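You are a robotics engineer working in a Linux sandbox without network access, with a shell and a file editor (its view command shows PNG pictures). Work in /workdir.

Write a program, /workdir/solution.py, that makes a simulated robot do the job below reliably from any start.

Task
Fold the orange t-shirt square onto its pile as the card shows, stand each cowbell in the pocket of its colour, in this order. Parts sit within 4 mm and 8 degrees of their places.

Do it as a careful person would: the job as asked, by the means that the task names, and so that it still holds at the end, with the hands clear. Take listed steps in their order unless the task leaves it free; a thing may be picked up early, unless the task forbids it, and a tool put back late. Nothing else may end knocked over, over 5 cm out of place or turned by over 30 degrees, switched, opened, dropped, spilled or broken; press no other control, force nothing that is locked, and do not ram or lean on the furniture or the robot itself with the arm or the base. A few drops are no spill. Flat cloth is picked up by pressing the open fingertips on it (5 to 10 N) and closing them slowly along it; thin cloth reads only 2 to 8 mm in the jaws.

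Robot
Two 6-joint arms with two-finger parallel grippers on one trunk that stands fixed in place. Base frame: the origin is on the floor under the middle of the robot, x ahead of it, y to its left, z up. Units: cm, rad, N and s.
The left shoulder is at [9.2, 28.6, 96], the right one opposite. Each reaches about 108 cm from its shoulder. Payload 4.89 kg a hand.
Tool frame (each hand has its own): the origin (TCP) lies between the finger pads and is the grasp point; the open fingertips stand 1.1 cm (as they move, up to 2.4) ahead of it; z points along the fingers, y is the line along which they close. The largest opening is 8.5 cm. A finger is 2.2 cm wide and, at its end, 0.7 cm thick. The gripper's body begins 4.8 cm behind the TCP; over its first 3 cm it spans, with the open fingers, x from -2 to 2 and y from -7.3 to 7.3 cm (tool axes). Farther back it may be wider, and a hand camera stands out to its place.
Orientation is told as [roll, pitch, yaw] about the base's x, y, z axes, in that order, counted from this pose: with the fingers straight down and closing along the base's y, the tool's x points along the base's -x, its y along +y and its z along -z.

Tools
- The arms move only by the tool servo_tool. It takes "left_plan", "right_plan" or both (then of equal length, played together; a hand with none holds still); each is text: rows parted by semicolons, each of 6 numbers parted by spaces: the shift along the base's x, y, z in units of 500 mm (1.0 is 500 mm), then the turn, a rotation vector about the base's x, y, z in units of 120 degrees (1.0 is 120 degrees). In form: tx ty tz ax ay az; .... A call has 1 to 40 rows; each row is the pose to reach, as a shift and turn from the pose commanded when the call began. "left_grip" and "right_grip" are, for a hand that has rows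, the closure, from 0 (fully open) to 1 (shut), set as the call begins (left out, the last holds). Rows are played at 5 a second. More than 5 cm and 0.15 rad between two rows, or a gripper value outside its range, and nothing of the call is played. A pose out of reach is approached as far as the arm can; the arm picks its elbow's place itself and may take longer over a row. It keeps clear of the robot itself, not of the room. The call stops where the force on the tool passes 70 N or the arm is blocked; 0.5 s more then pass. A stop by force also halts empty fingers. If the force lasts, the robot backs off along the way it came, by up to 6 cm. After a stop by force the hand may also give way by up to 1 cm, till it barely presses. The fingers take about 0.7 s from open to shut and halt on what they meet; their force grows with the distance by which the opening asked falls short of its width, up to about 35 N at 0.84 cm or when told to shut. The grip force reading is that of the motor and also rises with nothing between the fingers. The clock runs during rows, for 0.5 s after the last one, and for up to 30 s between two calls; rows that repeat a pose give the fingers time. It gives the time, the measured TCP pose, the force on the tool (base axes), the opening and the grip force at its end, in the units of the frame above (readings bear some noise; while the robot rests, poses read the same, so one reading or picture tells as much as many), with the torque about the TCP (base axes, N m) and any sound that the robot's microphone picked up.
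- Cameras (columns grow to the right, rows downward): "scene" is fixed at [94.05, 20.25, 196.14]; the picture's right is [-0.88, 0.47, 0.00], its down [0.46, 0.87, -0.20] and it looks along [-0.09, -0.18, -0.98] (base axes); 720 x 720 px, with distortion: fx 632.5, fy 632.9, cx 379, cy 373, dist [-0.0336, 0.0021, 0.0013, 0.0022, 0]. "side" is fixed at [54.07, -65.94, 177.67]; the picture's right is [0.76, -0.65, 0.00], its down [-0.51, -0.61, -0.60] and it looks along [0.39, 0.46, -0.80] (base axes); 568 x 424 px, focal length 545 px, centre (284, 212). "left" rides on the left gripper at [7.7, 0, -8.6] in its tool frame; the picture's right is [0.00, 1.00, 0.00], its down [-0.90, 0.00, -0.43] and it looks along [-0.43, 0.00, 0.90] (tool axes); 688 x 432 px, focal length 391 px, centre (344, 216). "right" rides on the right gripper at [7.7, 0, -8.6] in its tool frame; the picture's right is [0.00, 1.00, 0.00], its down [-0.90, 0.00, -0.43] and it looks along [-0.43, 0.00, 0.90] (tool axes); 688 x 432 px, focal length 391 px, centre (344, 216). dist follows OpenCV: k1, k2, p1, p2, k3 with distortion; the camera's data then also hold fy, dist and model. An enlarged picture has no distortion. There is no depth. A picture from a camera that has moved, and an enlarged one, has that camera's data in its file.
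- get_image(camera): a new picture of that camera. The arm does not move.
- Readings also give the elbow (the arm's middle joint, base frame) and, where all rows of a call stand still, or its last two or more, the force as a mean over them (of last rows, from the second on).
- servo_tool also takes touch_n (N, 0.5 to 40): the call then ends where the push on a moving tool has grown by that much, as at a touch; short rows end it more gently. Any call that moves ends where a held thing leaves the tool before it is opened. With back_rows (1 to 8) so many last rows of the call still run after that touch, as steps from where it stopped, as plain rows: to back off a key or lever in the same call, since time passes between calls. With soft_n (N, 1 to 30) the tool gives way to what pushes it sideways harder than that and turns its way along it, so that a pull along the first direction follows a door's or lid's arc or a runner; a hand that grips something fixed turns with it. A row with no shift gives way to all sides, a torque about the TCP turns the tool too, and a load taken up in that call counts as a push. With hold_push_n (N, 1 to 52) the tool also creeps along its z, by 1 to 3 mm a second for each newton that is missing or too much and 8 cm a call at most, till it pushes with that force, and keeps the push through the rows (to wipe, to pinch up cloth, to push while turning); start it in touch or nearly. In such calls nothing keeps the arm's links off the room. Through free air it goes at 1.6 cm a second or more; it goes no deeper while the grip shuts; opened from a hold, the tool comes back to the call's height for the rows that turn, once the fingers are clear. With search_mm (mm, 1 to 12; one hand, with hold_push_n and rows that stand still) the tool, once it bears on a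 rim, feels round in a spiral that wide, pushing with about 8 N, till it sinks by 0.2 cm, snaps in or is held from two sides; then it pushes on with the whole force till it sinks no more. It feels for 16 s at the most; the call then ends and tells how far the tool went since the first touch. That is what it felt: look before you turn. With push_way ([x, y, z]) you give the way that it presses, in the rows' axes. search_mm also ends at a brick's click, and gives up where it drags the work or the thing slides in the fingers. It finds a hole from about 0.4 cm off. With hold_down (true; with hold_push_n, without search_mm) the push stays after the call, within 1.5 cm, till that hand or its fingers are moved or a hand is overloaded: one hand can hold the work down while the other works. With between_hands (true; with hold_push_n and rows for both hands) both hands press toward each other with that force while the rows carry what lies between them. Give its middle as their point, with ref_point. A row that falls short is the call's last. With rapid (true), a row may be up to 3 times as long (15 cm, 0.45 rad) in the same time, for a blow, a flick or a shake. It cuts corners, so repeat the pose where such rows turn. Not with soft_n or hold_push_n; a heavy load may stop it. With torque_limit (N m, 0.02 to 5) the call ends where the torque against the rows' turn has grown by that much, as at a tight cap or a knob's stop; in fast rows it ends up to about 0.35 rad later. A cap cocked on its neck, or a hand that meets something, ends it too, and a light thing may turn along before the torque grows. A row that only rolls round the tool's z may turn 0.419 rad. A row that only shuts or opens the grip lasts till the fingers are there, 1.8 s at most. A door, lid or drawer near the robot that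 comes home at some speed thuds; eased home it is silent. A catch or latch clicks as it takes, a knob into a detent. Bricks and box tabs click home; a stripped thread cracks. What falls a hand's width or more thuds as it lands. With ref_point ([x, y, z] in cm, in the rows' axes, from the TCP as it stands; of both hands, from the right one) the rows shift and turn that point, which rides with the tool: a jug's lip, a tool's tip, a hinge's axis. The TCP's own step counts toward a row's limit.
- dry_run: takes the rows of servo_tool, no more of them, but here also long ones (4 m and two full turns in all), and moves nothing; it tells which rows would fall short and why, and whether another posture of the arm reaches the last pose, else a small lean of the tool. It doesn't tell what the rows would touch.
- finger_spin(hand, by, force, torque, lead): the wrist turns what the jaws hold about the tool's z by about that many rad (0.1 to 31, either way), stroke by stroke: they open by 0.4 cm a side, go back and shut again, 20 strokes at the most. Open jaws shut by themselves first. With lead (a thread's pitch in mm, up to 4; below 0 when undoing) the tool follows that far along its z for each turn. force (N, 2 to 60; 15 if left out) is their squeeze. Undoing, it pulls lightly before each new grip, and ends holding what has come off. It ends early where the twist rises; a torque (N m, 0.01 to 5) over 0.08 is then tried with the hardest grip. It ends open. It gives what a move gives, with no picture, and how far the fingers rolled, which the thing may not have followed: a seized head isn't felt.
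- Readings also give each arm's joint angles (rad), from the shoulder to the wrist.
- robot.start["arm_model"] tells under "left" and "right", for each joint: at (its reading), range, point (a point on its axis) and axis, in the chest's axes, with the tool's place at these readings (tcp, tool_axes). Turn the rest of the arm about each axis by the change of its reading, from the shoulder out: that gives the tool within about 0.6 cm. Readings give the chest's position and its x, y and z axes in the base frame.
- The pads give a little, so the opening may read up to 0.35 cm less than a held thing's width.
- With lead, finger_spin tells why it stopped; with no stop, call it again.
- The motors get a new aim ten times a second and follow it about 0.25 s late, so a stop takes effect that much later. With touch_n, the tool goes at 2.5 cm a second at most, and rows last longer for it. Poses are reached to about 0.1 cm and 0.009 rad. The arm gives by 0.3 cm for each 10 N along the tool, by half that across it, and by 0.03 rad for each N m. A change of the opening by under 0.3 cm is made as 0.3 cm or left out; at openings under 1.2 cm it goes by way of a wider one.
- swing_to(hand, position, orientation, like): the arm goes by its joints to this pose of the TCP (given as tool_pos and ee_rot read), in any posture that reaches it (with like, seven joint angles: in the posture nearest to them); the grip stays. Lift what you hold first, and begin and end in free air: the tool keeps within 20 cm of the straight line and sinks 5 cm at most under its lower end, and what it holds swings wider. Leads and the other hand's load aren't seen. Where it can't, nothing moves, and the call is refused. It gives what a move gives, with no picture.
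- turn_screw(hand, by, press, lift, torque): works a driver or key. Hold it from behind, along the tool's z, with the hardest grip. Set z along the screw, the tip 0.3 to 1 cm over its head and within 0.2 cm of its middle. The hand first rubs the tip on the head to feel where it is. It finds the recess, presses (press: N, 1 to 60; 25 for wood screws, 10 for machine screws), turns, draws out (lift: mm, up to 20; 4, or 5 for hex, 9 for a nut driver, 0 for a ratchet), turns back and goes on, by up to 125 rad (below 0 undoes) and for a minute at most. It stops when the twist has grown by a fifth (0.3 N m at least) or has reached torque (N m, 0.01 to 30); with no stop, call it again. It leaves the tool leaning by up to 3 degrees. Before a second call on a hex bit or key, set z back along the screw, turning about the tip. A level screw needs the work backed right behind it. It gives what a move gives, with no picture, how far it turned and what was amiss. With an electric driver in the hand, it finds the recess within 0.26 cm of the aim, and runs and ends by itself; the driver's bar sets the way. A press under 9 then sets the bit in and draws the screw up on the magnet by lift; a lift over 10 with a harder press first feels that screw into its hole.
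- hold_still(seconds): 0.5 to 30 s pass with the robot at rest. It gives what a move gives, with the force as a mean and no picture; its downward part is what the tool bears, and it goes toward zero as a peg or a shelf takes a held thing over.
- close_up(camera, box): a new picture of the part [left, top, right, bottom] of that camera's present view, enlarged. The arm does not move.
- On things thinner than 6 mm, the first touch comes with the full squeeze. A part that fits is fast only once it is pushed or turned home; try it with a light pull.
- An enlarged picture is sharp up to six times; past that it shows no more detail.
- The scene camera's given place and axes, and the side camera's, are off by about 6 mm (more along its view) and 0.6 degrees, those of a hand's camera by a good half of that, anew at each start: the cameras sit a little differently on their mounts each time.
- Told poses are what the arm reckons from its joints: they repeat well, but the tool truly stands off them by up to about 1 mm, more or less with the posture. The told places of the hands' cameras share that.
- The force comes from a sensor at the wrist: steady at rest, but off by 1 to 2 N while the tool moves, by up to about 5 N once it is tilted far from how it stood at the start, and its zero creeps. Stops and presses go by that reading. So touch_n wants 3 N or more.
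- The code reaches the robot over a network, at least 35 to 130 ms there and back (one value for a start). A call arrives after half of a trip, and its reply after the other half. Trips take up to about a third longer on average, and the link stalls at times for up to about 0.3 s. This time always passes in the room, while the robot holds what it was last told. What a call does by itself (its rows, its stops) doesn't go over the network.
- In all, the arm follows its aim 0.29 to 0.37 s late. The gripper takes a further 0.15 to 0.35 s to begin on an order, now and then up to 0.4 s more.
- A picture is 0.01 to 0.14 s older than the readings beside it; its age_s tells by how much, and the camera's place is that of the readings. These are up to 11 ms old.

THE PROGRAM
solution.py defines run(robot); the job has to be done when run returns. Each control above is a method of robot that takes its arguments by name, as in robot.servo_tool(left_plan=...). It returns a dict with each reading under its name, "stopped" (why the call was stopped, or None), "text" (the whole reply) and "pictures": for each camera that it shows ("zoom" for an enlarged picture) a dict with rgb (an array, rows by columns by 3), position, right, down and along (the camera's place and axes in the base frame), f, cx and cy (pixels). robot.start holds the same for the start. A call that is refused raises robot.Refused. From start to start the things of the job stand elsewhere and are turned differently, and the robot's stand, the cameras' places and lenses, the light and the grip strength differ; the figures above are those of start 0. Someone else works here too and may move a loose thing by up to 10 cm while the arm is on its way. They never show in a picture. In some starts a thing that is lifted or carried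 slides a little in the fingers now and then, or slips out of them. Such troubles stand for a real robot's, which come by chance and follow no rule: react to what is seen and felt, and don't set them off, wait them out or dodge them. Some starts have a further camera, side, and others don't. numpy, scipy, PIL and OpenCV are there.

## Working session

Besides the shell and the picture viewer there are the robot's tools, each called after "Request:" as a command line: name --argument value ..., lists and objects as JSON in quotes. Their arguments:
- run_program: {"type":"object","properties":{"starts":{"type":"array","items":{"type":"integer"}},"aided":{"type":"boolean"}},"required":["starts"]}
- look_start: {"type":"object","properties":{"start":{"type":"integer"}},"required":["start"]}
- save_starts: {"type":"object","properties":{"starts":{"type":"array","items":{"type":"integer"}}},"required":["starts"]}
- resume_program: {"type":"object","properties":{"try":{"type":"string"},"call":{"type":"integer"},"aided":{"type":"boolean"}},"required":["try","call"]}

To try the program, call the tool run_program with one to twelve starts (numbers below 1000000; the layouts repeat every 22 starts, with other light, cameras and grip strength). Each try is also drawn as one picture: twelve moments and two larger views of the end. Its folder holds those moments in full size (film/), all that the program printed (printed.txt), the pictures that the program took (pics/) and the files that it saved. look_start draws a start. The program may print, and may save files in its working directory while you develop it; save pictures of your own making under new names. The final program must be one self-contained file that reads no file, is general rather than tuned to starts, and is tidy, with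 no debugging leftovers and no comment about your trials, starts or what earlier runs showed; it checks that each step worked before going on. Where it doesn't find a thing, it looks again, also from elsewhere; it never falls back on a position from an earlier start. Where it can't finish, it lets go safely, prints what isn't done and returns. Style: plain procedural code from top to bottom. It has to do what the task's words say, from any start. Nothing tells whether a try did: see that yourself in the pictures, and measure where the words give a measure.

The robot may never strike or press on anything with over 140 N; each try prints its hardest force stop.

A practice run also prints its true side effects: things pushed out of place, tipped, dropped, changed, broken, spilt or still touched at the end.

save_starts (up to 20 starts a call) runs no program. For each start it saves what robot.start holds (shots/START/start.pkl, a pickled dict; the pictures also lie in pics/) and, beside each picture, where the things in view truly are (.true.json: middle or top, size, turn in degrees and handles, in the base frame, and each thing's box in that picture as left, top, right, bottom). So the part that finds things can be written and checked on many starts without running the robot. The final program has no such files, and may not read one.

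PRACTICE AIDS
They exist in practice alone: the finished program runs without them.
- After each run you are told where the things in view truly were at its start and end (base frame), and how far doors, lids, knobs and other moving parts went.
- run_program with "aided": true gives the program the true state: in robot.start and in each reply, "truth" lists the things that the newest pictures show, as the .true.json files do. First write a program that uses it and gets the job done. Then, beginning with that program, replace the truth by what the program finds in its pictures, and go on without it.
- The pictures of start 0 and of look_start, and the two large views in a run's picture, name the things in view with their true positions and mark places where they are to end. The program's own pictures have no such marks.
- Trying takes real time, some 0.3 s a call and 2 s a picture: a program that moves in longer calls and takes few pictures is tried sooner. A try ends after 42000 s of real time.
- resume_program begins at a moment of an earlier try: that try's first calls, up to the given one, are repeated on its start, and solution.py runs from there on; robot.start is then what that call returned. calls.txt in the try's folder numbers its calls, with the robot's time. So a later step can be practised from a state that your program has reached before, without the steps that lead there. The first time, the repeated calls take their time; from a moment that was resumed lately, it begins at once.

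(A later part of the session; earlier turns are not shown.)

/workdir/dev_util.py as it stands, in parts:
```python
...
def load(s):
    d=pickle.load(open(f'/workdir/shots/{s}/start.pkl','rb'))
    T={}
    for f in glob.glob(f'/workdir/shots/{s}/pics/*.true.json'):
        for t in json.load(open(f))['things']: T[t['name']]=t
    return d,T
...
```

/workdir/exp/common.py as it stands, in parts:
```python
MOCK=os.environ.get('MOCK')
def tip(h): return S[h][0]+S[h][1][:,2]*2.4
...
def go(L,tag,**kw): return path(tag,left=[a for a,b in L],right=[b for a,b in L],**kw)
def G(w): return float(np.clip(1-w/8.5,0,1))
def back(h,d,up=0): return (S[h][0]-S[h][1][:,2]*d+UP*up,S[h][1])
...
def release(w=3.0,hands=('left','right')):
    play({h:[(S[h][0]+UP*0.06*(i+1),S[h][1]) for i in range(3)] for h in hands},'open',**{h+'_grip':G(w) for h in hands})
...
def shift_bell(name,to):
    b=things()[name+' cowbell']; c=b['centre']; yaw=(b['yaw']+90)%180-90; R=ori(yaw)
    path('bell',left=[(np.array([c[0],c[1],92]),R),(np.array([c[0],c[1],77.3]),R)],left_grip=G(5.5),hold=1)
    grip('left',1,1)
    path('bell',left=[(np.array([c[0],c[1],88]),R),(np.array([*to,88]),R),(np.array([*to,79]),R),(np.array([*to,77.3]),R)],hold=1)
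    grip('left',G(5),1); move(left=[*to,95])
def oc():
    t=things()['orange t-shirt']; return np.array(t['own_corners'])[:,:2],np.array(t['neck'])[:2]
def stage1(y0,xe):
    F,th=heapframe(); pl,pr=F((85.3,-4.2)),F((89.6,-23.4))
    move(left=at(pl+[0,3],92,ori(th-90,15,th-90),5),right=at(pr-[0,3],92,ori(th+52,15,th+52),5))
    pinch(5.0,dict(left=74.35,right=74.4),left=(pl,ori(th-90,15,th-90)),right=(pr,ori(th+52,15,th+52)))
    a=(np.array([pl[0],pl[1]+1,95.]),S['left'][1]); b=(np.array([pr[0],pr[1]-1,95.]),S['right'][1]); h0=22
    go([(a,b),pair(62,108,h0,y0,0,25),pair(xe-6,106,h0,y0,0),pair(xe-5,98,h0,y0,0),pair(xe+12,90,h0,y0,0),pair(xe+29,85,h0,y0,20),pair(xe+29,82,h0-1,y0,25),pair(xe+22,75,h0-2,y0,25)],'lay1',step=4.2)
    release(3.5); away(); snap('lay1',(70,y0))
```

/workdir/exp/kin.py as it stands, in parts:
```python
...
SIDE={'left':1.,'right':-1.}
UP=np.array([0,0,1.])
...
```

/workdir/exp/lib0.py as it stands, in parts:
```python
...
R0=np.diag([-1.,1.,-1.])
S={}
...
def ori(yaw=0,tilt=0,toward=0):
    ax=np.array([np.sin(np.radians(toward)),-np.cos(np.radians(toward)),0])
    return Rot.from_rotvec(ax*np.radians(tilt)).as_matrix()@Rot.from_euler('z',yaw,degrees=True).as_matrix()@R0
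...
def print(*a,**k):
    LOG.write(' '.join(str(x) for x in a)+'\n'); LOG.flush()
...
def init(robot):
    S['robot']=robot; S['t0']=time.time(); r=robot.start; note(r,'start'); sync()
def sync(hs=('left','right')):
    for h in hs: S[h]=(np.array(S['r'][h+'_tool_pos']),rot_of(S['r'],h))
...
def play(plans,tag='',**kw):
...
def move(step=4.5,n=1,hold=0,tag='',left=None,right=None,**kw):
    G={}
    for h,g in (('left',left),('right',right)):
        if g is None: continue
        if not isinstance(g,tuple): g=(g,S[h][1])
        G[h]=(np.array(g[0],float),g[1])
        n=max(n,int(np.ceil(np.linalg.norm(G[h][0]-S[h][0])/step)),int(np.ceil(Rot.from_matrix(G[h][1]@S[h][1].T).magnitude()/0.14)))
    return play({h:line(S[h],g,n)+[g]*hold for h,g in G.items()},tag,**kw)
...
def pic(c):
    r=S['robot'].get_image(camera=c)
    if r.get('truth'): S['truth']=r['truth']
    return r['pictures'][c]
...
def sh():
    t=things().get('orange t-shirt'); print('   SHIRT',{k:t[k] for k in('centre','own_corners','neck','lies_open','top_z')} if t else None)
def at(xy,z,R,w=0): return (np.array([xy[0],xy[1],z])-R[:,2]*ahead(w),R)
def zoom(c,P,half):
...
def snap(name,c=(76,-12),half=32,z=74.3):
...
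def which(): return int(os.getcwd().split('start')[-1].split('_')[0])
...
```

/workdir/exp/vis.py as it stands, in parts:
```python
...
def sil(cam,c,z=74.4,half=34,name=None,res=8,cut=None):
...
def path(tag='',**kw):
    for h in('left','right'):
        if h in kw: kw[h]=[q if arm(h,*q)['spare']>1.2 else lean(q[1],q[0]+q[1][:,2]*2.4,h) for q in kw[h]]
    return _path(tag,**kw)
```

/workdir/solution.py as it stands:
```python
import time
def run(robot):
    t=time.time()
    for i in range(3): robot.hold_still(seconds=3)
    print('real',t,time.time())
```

View /workdir/tmp/a.jpg

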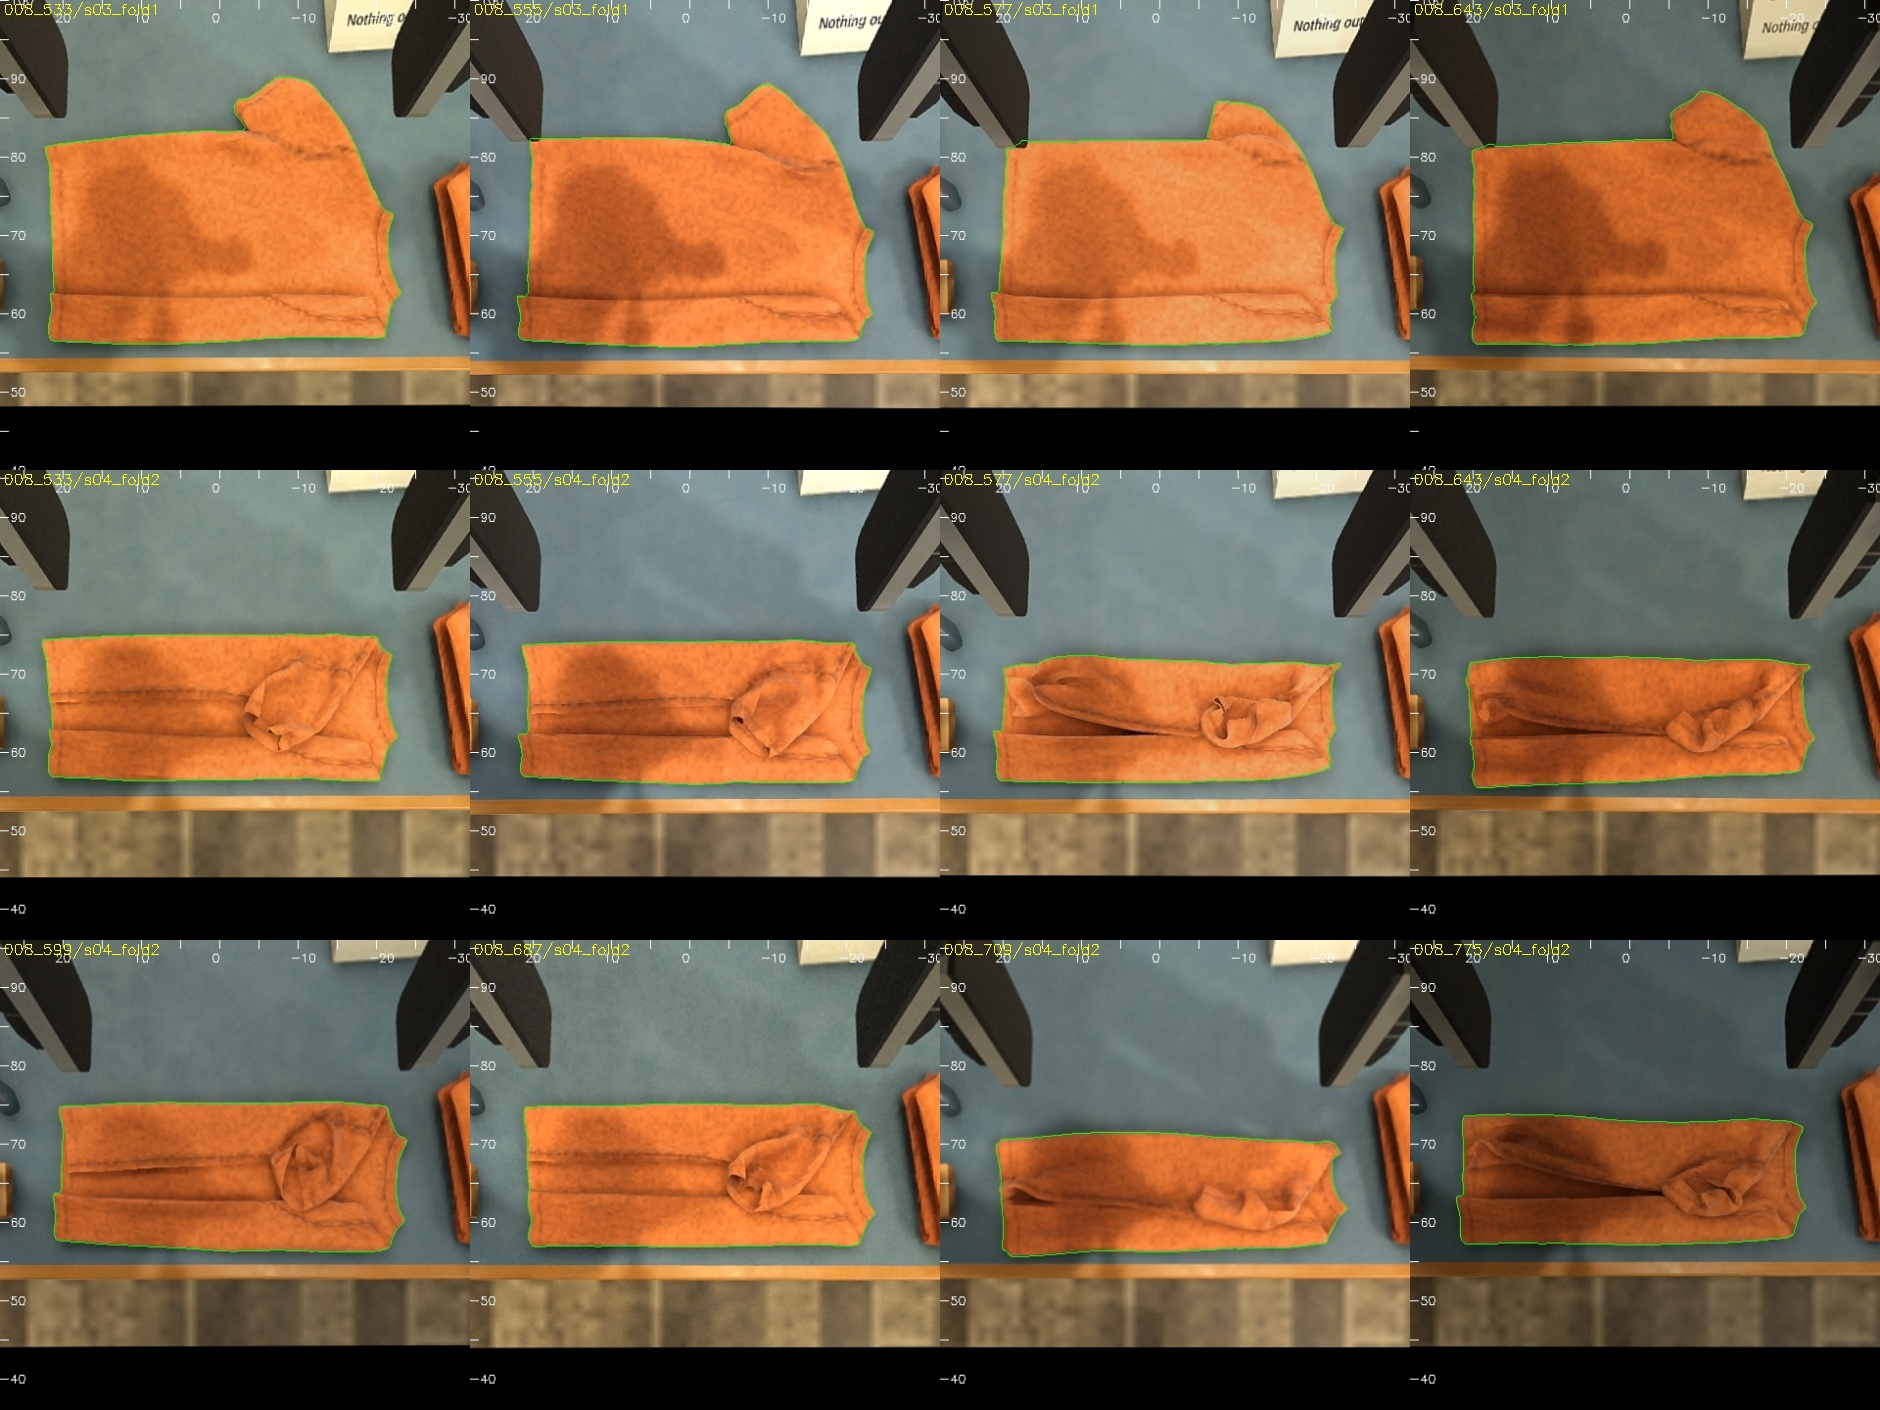

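```bash
cd /workdir; cat aud.sh; cat mock.py | head -60; cat > exp/e7.py <<'E'
def tl(yaw,fwd,inw=0,toward=0): return ori(0,fwd,0)@R0.T@ori(yaw,inw,toward)
def W(h): return S['r'][h+'_gripper_width']
def offhand(h): return [back(h,4,2),back(h,4,8)]
def look(name,c,z=74.4,half=30,off=offhand,ry=0):
    path('look',left=off('left')+[(np.array([c[0]-8,c[1],112.]),ori(0,-5))],right=off('right')+[(np.array([52,-50,102.]),ori(ry))],left_grip=0,right_grip=0)
    if MOCK: return None
    P=sil(pic('left'),c,z,half,name); sh(); return P
def edge(P,axis,sign,lo,hi):
    o=1-axis; T=np.arange(lo,hi,1.); V=[sign*np.max(sign*P[np.abs(P[:,o]-t)<.3,axis]) for t in T]
    return np.poly1d(np.polyfit(T,V,1))
def run(robot):
    init(robot); k=(which()//22)%12; y0=-2; xe=54; print('variant',k)
    try: body(robot,k,y0,xe)
    except Exception:
        import traceback; print(traceback.format_exc())
def up(h): return [(S[h][0]+UP*2,S[h][1])]
def pileview(name,z):
    move(right=(np.array([64,-38,108.]),ori(0,-10)),right_grip=0,tag='pv'); P=sil(pic('right'),(68,-39),z,18,name); sh(); print([(t['centre'],t['yaw']) for t in S['truth'] if 'folded' in t['name']] if not MOCK else '')
    return P
def rect(P):
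    (cx,cy),(a,b),ang=cv2.minAreaRect(P.astype(np.float32)); q=(ang+45)%90-45
    if abs(q-ang)%180>45: a,b=b,a
    return np.array([cx,cy]),q,a,b
def dv(a): return np.array([np.cos(np.radians(a)),np.sin(np.radians(a))])
def Rx(t): return Rot.from_euler('x',t,degrees=True).as_matrix()
def pinch2(w,z,**A):
    path('over',**{h:[at(p,z[h]+9,R,w[h])] for h,(p,R) in A.items()},**{h+'_grip':G(w[h]) for h in A})
    path('down',step=3,hold=1,**{h:[at(p,z[h]+1.5,R,w[h]),at(p,z[h]-0.1,R,w[h])] for h,(p,R) in A.items()})
    for h in A: pic(h)
    move(n=4,tag='shut',**{h:at(p,z[h]-0.15,R) for h,(p,R) in A.items()},**{h+'_grip':1 for h in A})
    for h in A: pic(h)
def body(robot,k,y0,xe):
    P=pileview('pile',77.3); pc,ang,a,b=rect(P); print('pile',pc,a,b,ang)
    if MOCK: pc=np.array([68,-38.]); ang=9
    shift_bell('red',(91,42))
    stage1(y0,xe)
    C,N=oc()
    if MOCK: C=np.array([[57.7,14,],[57.4,-17],[78,-23],[76,19]]); N=np.array([86.4,-2])
    ws=4.5; w=3.5; sl=15
    ps=N+[-2.4-(sl-13.2)*0.6-1.6,sl]; ss=sl-ws/2+1.3
    ph=C[0]+[-0.6,0.0]+[1.8,-(w/2-1)]; sh_=16.25-(w-1)+1.3
    Rh=ori(0,33,0); Rs=ori(0,12,0); T=45
    path('over',left=[at(ph,83,Rh,w)],right=[at(ps,83,Rs,ws)],left_grip=G(w),right_grip=G(ws))
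    path('down',step=3,hold=1,left=[at(ph,75.7,Rh,w),at(ph,74.2,Rh,w)],right=[at(ps,75.7,Rs,ws),at(ps,74.0,Rs,ws)])
    pic('right')
    move(n=4,tag='shut',left=at(ph,74.15,Rh),right=at(ps,73.95,Rs),left_grip=1,right_grip=1)
    for again in range(2):
        if MOCK or W('right')>=.1: break
        print('EMPTY'); pic('right'); ws=5.5; ps=ps+[-.5,0]; ss-=.5
        move(right=at(ps,78,Rs,ws),right_grip=G(ws),hold=2); path('down',step=3,hold=1,right=[at(ps,75.7,Rs,ws),at(ps,74.0,Rs,ws)]); move(n=4,tag='shut',right=at(ps,73.95,Rs),right_grip=1)
    def two(x,z,half,fwd,dx=0,dz=0): return at((x,y0+2+half),z,tl(-90,fwd)),at((x+dx,y0+2-half),z+dz,tl(-90,fwd))
    m=(ph+ps)/2
    L=[(at(ph,84,Rh),at(ps,84,Rs))]
    for f,z,half in((0.25,97,15),(0.6,110,16.5),(1,118,17)):
        a=np.radians(180-90*f); c=m*(1-f)+np.array([72,y0+2])*f; u=np.array([np.cos(a),np.sin(a)])
        L.append((at(c+half*u,z,ori(-90*f,25*(1-f),0)),at(c-half*u,z,ori(-90*f,20*(1-f),45))))
    if go(L,'lift2',step=4.2)['stopped']: return
    go([two(72,118,22,0)],'stretch',touch_n=3); half=(tip('left')[1]-tip('right')[1])/2-0.5
    if MOCK: half=20
    print('half',half)
    xc=65.4; dx=sh_-ss; xl=xc-sh_
    if go([two(88,117,half,55,dx),two(89,108.5,half,55,dx),two(72,91,half,T,dx),two(xl+4,78,half,T,dx),two(xl,75.3,half,T,dx)],'lay2',step=4)['stopped']: return
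    def fold(f,hgt):
        out=[]
        for s in(sh_,ss):
            r=s-9; out.append((xc-9-r*np.cos(f*np.pi),75+hgt*r*np.sin(f*np.pi)+0.3*f))
        return two(out[0][0],out[0][1],half,T-(T+40)*f,out[1][0]-out[0][0],out[1][1]-out[0][1])
    go([fold(f,0.7) for f in(.25,.5,.75,1)],'fold1',step=2,hold=1)
    release(3.0)
    P=look('fold1',(70,y0))
    if MOCK: P=sil(load_pic('048_zoom.png'),(70,y0))
    # far fold
    yh,yc=P[:,1].max(),P[:,1].min(); near=edge(P,0,-1,yc+9,yh-3); far=edge(P,0,1,yc+24,yh-5)
    neck=P[P[:,1]<yc+1.2,0]; xn=(neck.max()+neck.min())/2
    hem=edge(P,1,1,near(yh)+2,far(yh)-2); xh=far(yh); sv=P[P[:,0]>P[:,0].max()-.4].mean(0)
    print('near',near.c,'far',far.c,'hem',hem.c,'yc',yc,'neck',xn,neck.max()-neck.min(),'sleeve',sv)
    crease=lambda y:near(y)+17.9
    w=3.5; msl='xxsxyxxsxyxs'[k]
    ph=np.array([xh+1-w/2,hem(xh)-1.3]); Rh=ori(-90); th=45; es=sv[0]; ws=w
    if msl=='x': ps=sv+[1-w/2,0]; Rs=ori(90); ts=45
    elif msl=='y': ps=sv+[-1.4,0]; Rs=ori(20,22,20); ts=20; es=sv[0]-4
    else:
        x=near(yc)+9+15; ps=np.array([x,P[np.abs(P[:,0]-x)<.3,1].min()+2]); ws=4.5; es=x+ws/2-.5; Rs=ori(90); ts=45
    pinch2(dict(left=w,right=ws),dict(left=74.2,right=74.15),left=(ph,Rh),right=(ps,Rs))
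    def fold2(f,hgt):
        out=[]
        for p,R,e,t in((ph,Rh,xh,th),(ps,Rs,es,ts)):
            x1=2*crease(p[1])-e+1.9; r=(p[0]-x1)/2
            out.append(at((x1+r+r*np.cos(f*np.pi),p[1]),74.5+hgt*r*np.sin(f*np.pi)+0.9*f,tl(0,t*f)@R0.T@R))
        return tuple(out)
    if go([fold2(f,0.7) for f in(.15,.3,.5,.7,.85,1)],'fold2',step=3,hold=1)['stopped']: return
    release(3.0)
    P=look('fold2',(66,y0),74.6)
    if MOCK: P=sil(load_pic('064_zoom.png'),(70,y0))
    # collar over to the hem
    yh,yc=P[:,1].max(),P[:,1].min(); near=edge(P,0,-1,yc+9,yh-3); far=edge(P,0,1,yc+16,yh-3); mid=(near+far)/2
    hem=edge(P,1,1,near(yh)+2,far(yh)-2); yh=hem(mid(yh)); L=yh-yc
    print('strip',near.c,far.c,'L',L,'width',far(yh)-near(yh),far(yc)-near(yc))
    H=[11,14][k%2]; w=[3.8,4.5][(k//2)%2]; d=[6.5,7.2][(k//4)%2]; t0=7
    e=lambda x:P[np.abs(P[:,0]-x)<1.1,1].min()
    xm=mid(yc); pl=np.array([xm+d,e(xm+d)-.7+w/2]); pr=np.array([xm-d,e(xm-d)-.7+w/2])
    Rl=Rx(t0)@ori(0,10,0); Rr=Rx(t0)@ori(0,38,0)
    def arc(p,R,f,t):
        y1=yh-(p[1]+w/2-yc); y=p[1]+(y1-p[1])*f; z=74.4+2*f+H*np.sin(np.pi*f)**.8
        return at((p[0]+mid(y)-mid(p[1]),y),z,Rx(-t*min(1,2*f))@R)
    Fs=(.04,.12,.25,.5,.75,.88,.96,.9999)
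    move(left=(np.array([74,-5,97.]),ori(0,10,0)),right=(np.array([54,-35,97.]),ori(0,38,0)))
    pinch2(dict(left=w,right=w),dict(left=74.45,right=74.55),left=(pl,Rl),right=(pr,Rr))
    if path('fold3',step=3,hold=1,left=[arc(pl,Rl,f,42) for f in Fs],right=[arc(pr,Rr,f,27) for f in Fs])['stopped']: return
    pic('left'); pic('right')
    release(3.0)
    path('off',left=offhand('left')+[(np.array([70,30,100.]),ori(0))],right=offhand('right')+[(np.array([52,5,95.]),ori(0,30))])
    path('off',right=[(np.array([55,-30,100.]),ori(0))])
    P=look('fold3',(66,10),75,20,up)
    c,a0,l1,w1=rect(P) if not MOCK else (np.array([65.5,10]),0,18.5,21.5)
    print('packet',c,a0,l1,w1); wd=l1
    mode=['hold5','hold10','pos','cage','spin6','lift5.5','lift7','arc','hold3','cage','spin3','lift6'][k]
    turn=ang-90-a0; c2=np.array([max(pc[0],68),c[1]-6]); u=dv(ang); v=dv(ang+90); Fs=np.linspace(0,1,7)[1:]
    if mode[:3] in('hol','pos'):
        def two2(f,z):
            a=a0+140+turn*f; m=c+(c2-c)*f
            return at(m+8.2*dv(a),z,ori(-45+turn*f,12,a+180)),at(m-8.2*dv(a),z,ori(135+turn*f,12,a))
        move(left=(np.array([58,25,97.]),ori(-45)),right=(np.array([68,-15,97.]),ori(135)),left_grip=1,right_grip=1)
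        go([two2(0,84),two2(0,76.3 if mode!='pos' else 74.9)],'on',step=3,hold=1)
        if mode=='pos': go([two2(f,74.9) for f in Fs],'rot',step=1.5,hold=1)
        else:
            n=float(mode[4:]); play({h:[S[h]]*6 for h in SIDE},'press',hold_push_n=n); sync(); z=(tip('left')[2]+tip('right')[2])/2; print('press z',tip('left'),tip('right'))
            go([two2(f,z) for f in Fs],'rot',step=1.5,hold=1,hold_push_n=n); sync()
    if mode=='cage':
        def two2(f,z,out=0):
            a=a0+turn*f; m=c+(c2-c)*f; r=wd/2+1.3+out
            return at(m-r*dv(a),z+.3,ori(a,15,a),8.5),at(m+r*dv(a),z,ori(a+172,5,a),8.5)
        move(left=(np.array([54,25,97.]),ori(0)),right=(np.array([72,-15,97.]),ori(150)))
        go([two2(0,84,1),two2(0,74.3,1),two2(0,74.3,-.3)],'on',step=3,hold=1); pic('left'); pic('right')
        go([two2(f,74.3,-.3) for f in Fs]+[two2(1,74.3,1)],'rot',step=1.5,hold=1)
    if mode[:4]=='spin':
        one=lambda f,z:at(c+(c2-c)*f,z,ori(a0+90+turn*f),8.5); n=float(mode[4:])
        move(left=(np.array([56,42,100.]),ori(0)),right=(np.array([62,-5,97.]),ori(90)))
        path('on',step=3,hold=1,right=[one(0,84),one(0,76.3)]); play({'right':[S['right']]*6},'press',hold_push_n=n); sync(); z=S['right'][0][2]-1.1; print('press z',z)
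        path('rot',step=1.5,hold=1,right=[one(f,z) for f in Fs],hold_push_n=n); sync()
    Rt=lambda t,y=ang:ori(y,t,y+90)
    if mode[:3] in('lif','arc'):
        w=5.5 if mode=='arc' else float(mode[4:]); t=10 if mode=='lift6' else 0
        n1=dv(a0); p=c+n1*(wd/2+.8-w/2); y=a0+90
        move(left=(np.array([56,42,100.]),ori(0)),right=(np.array([66,-5,97.]),ori(90)))
        pinch2(dict(right=w),dict(right=74.6+t*.03),right=(p,Rt(t,y)))
        q=pc-v*(9.2-1.8)
        if mode=='arc':
            path('drag',step=2.5,hold=1,right=[at(p,76.5,Rt(0,y)),at(p-n1*1.5,82,Rt(15,y)),at(p-n1*2-v*4,86,Rt(25,y-25)),at(p-n1*3-v*12,86,Rt(35,y+turn*.7)),at(pc+v*24,86,Rt(40)),at(pc+v*9,86,Rt(45))]); snap('mid',pc+v*9,22,78)
        else:
            hang=wd-2.5; T=lambda f:(p-n1*9)*(1-f)+(pc+v*9)*f
            path('lift',step=2.5,hold=1,right=[at(p,76.5,Rt(t,y)),at(p-n1*2,83,Rt(5,y)),at(p-n1*6,74+hang,Rt(0,y)),at(T(0),80+hang,Rt(0,y))]); zoom('side',[*T(0),88],18)
            path('carry',step=3,hold=2,right=[at(T(.5),81+hang,Rt(0,y+turn*.7)),at(T(1),80.5+hang,Rt(0))]); zoom('side',[*T(1),88],18)
            path('lay',step=2,right=[at(pc+v*8,78.5+hang*.9,Rt(10)),at(pc+v*3,78.5+hang*.6,Rt(30))])
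        path('drag',step=2,hold=1,right=[at(q+v*5,83.5,Rt(45)),at(q+v*1,80.5,Rt(45)),at(q,79.6,Rt(45))])
    else:
        path('off',left=[(S['left'][0]+UP*9,S['left'][1])],right=[(S['right'][0]+UP*9,S['right'][1])],step=3)
        path('off',left=[(S['left'][0]+[0,8,8],ori(-60))],right=[(np.array([64,-35,100.]),ori(45))])
        P=look('turned',c2,75,20,up)
        c1,a1,l1,w1=rect(P) if not MOCK else (c2,ang,22,18); print('turned',c1,a1,l1,w1,'want',c2,ang)
        u1=dv(a1); v1=dv(a1+90); w={0:5.5,1:4.5,2:5.5,3:6.5,4:5.5,8:5,9:5.5,10:4.5}[k]; t={0:0,1:0,2:10,3:10,4:20,8:10,9:0,10:15}[k]; Hh=[9,6][k%2]
        p=c1-v1*(w1/2+.8-w/2); move(left=(np.array([52,30,100.]),ori(0)))
        pinch2(dict(right=w),dict(right=74.5+t*.04),right=(p,Rt(t,a1)))
        q=pc-v*(9.2-1.8)
        path('drag',step=2.5,hold=1,right=[at(p+v1*.3,76.5,Rt(t,a1)),at(p+v1*.8,74+Hh*.8,Rt(20,a1)),at(p-v*3,74+Hh,Rt(35)),at(pc+v*14,75.5+Hh,Rt(45)),at(pc+v*9,76.5+Hh,Rt(45))]); snap('mid',pc+v*9,22,78)
        path('drag',step=2,hold=1,right=[at(q+v*5,78+Hh*.5,Rt(45)),at(q+v*1,80.5,Rt(45)),at(q,79.6,Rt(45))])
    pic('right'); snap('held',pc,18,79)
    play({'right':[(S['right'][0]+UP*.1*(i+1),S['right'][1]) for i in range(3)]},'open',right_grip=G(3.0))
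    path('off',step=2.5,right=[(S['right'][0]-np.array([*v,0])*4+UP*1,S['right'][1]),(S['right'][0]-np.array([*v,0])*6+UP*10,S['right'][1])])
    print('top',rect(pileview('top',79))); move(right=S['right'][0]+[0,-16,-4]); pic('right'); zoom('side',[*pc,79],16)
    # nudge tests
    R=ori(ang+90)
    if k%3==0:
        path('nudge',step=1,right=[at(pc,86,R,8.5),at(pc,80,R,8.5),at(pc-v*2,80,R,8.5),at(pc-v*2,86,R,8.5)],right_grip=0)
    elif k%3==1:
        path('nudge',step=1.5,right=[at(pc+v*13,88,R,8.5),at(pc+v*13,78.6,R,8.5),at(pc+v*8.3,78.6,R,8.5),at(pc+v*13,78.6,R,8.5),at(pc+v*13,88,R,8.5)],right_grip=0)
    else:
        R=ori(ang)
        for s_ in(-8,-3,2,7):
            q=pc+u*s_; path('pat',step=3,right=[at(q,85,R,8.5),at(q,79.0,R,8.5),at(q,79.0,R,8.5),at(q,85,R,8.5)])
    print('patted',rect(pileview('patted',79))); zoom('side',[*pc,79],16)
def load_pic(n):
    p='/workdir/runs/006_start5/pics/'+n; c=json.load(open(p.replace('.png','.json'))); c['rgb']=cv2.imread(p)[...,::-1].copy(); return c
E
cat exp/lib0.py exp/kin.py exp/common.py exp/vis.py exp/e7.py > solution.py; for s in 5 71 93 115 159; do bash aud.sh $s 2>/dev/null | grep -A100 -E 'strip' | grep -E 'AUDIT|Trace|Error|line' | awk -v s=$s '{if(s!=5 && NR<10) next; print}' | cut -c1-170; echo; done
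```

```text
for s in "$@"; do echo "== $s"; python3 mock.py $s | python3 -c "
import sys,re
for l in sys.stdin:
    if 'AUDIT' not in l:
        if l.strip(): print(l.rstrip())
        continue
    f=lambda k:[float(x) for x in re.findall(k+r' (-?[\d.]+?)(?: |$)',l.strip())]
    q=[abs(float(x)) for m in re.findall(r'q6 (-?\d\.\d)\.\.(-?\d\.\d)',l) for x in m]
    if min(f('spare'))<0.7 or min(f('low'))<1.5 or min(f('clear'))<3 or max(q)>2.9 or min(f('sn'))<.4: print(l.rstrip())
"; done
import sys,os,pickle,numpy as np
from scipy.spatial.transform import Rotation as Rot
from dev_util import load
R0=np.diag([-1.,1,-1])
class Mock:
    class Refused(Exception): pass
    def __init__(s,k):
        d,T=load(k%22); s.start=d; d['truth']=list(T.values()); s.t=0
        s.P={h:(np.array(d[h+'_tool_pos']),np.eye(3)) for h in('left','right')}; s.w={'left':8.5,'right':8.5}
    def rep(s,**k):
        r=dict(s.start); r['text']=''; r['time']=round(s.t,1); r.pop('truth')
        for h in s.P: r[h+'_tool_pos']=list(np.round(s.P[h][0],2)); r[h+'_ee_rot']=list(Rot.from_matrix(s.P[h][1]).as_euler('xyz')); r[h+'_gripper_width']=s.w[h]
        r.update(k); return r
    def servo_tool(s,**k):
        for h in s.P:
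            if h+'_plan' not in k: continue
            rows=np.array([[float(x) for x in r.split()] for r in k[h+'_plan'].split(';')]); assert len(rows)<=40
            D=np.diff(np.vstack([np.zeros(6),rows]),axis=0); assert np.linalg.norm(D[:,:3],axis=1).max()*50<=(15 if k.get('rapid') else 5.001)
            p,R=s.P[h]; s.P[h]=(p+rows[-1,:3]*50,Rot.from_rotvec(rows[-1,3:]*np.radians(120)).as_matrix()@R)
            if h+'_grip' in k: s.w[h]=8.5*(1-k[h+'_grip'])
        s.t+=len(rows)*.2+.6
        return s.rep()
    def get_image(s,camera): return s.rep(pictures={camera:s.start['pictures'][camera]})
    def close_up(s,camera,box): return s.rep(pictures={'zoom':s.start['pictures'][camera]})
if __name__=='__main__':
    k=int(sys.argv[1]); os.environ['MOCK']='1'; d=f'/workdir/tmp/mock_start{k}'; os.makedirs(d,exist_ok=True); os.chdir(d)
    if os.path.exists('log.txt'): os.remove('log.txt')
    G={}; exec(open('/workdir/solution.py').read(),G); m=Mock(k); G['run'](m); print('time',m.t)
    print(''.join(l for l in open('log.txt') if 'AUDIT' in l))
```

```bash
cd /workdir; for s in 5 71 93 115 159; do bash aud.sh $s 2>/dev/null | cut -c1-170; grep -A8 Traceback tmp/mock_start$s/log.txt; done
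```

```text
== 5
time 142.8
  AUDIT over 5  l: spare 1.7 q6 0.5..0.7 sn 0.98 low 14.1 r: spare 49.4 q6 -0.2..0.1 sn 1.00 low 11.3 clear 2.6
  AUDIT down 5  l: spare 1.6 q6 0.7..0.7 sn 0.98 low 5.0 r: spare 48.7 q6 -0.2..-0.2 sn 1.00 low 2.2 clear 2.7
  AUDIT shut 4  l: spare 1.7 q6 0.7..0.7 sn 0.98 low 5.0 r: spare 48.7 q6 -0.2..-0.2 sn 1.00 low 2.2 clear 2.9
  AUDIT fold3 20  l: spare 3.8 q6 0.0..0.6 sn 0.82 low 5.7 r: spare 16.6 q6 -0.6..-0.2 sn 0.77 low 4.0 clear 2.8
== 71
time 143.00000000000003
  AUDIT over 5  l: spare 2.0 q6 0.5..0.7 sn 0.98 low 14.0 r: spare 49.2 q6 -0.2..0.1 sn 1.00 low 11.2 clear 2.5
  AUDIT down 5  l: spare 1.9 q6 0.7..0.7 sn 0.98 low 4.9 r: spare 48.5 q6 -0.2..-0.2 sn 1.00 low 2.1 clear 2.6
  AUDIT shut 4  l: spare 2.0 q6 0.7..0.7 sn 0.98 low 5.0 r: spare 48.5 q6 -0.2..-0.2 sn 1.00 low 2.1 clear 2.9
  AUDIT fold3 22  l: spare 3.0 q6 0.1..0.6 sn 0.82 low 5.7 r: spare 17.2 q6 -0.6..-0.2 sn 0.77 low 3.6 clear 2.8
== 93
time 144.0
== 115
time 128.60000000000002
== 159
time 127.80000000000001
```

```bash
cd /workdir; sed -i 's/d=\[6.5,7.2\]/d=[6.8,7.3]/' exp/e7.py; cat exp/lib0.py exp/kin.py exp/common.py exp/vis.py exp/e7.py > solution.py; python3 -c "print([5+22*(36+k) for k in range(12)])"
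```

```text
[797, 819, 841, 863, 885, 907, 929, 951, 973, 995, 1017, 1039]
```

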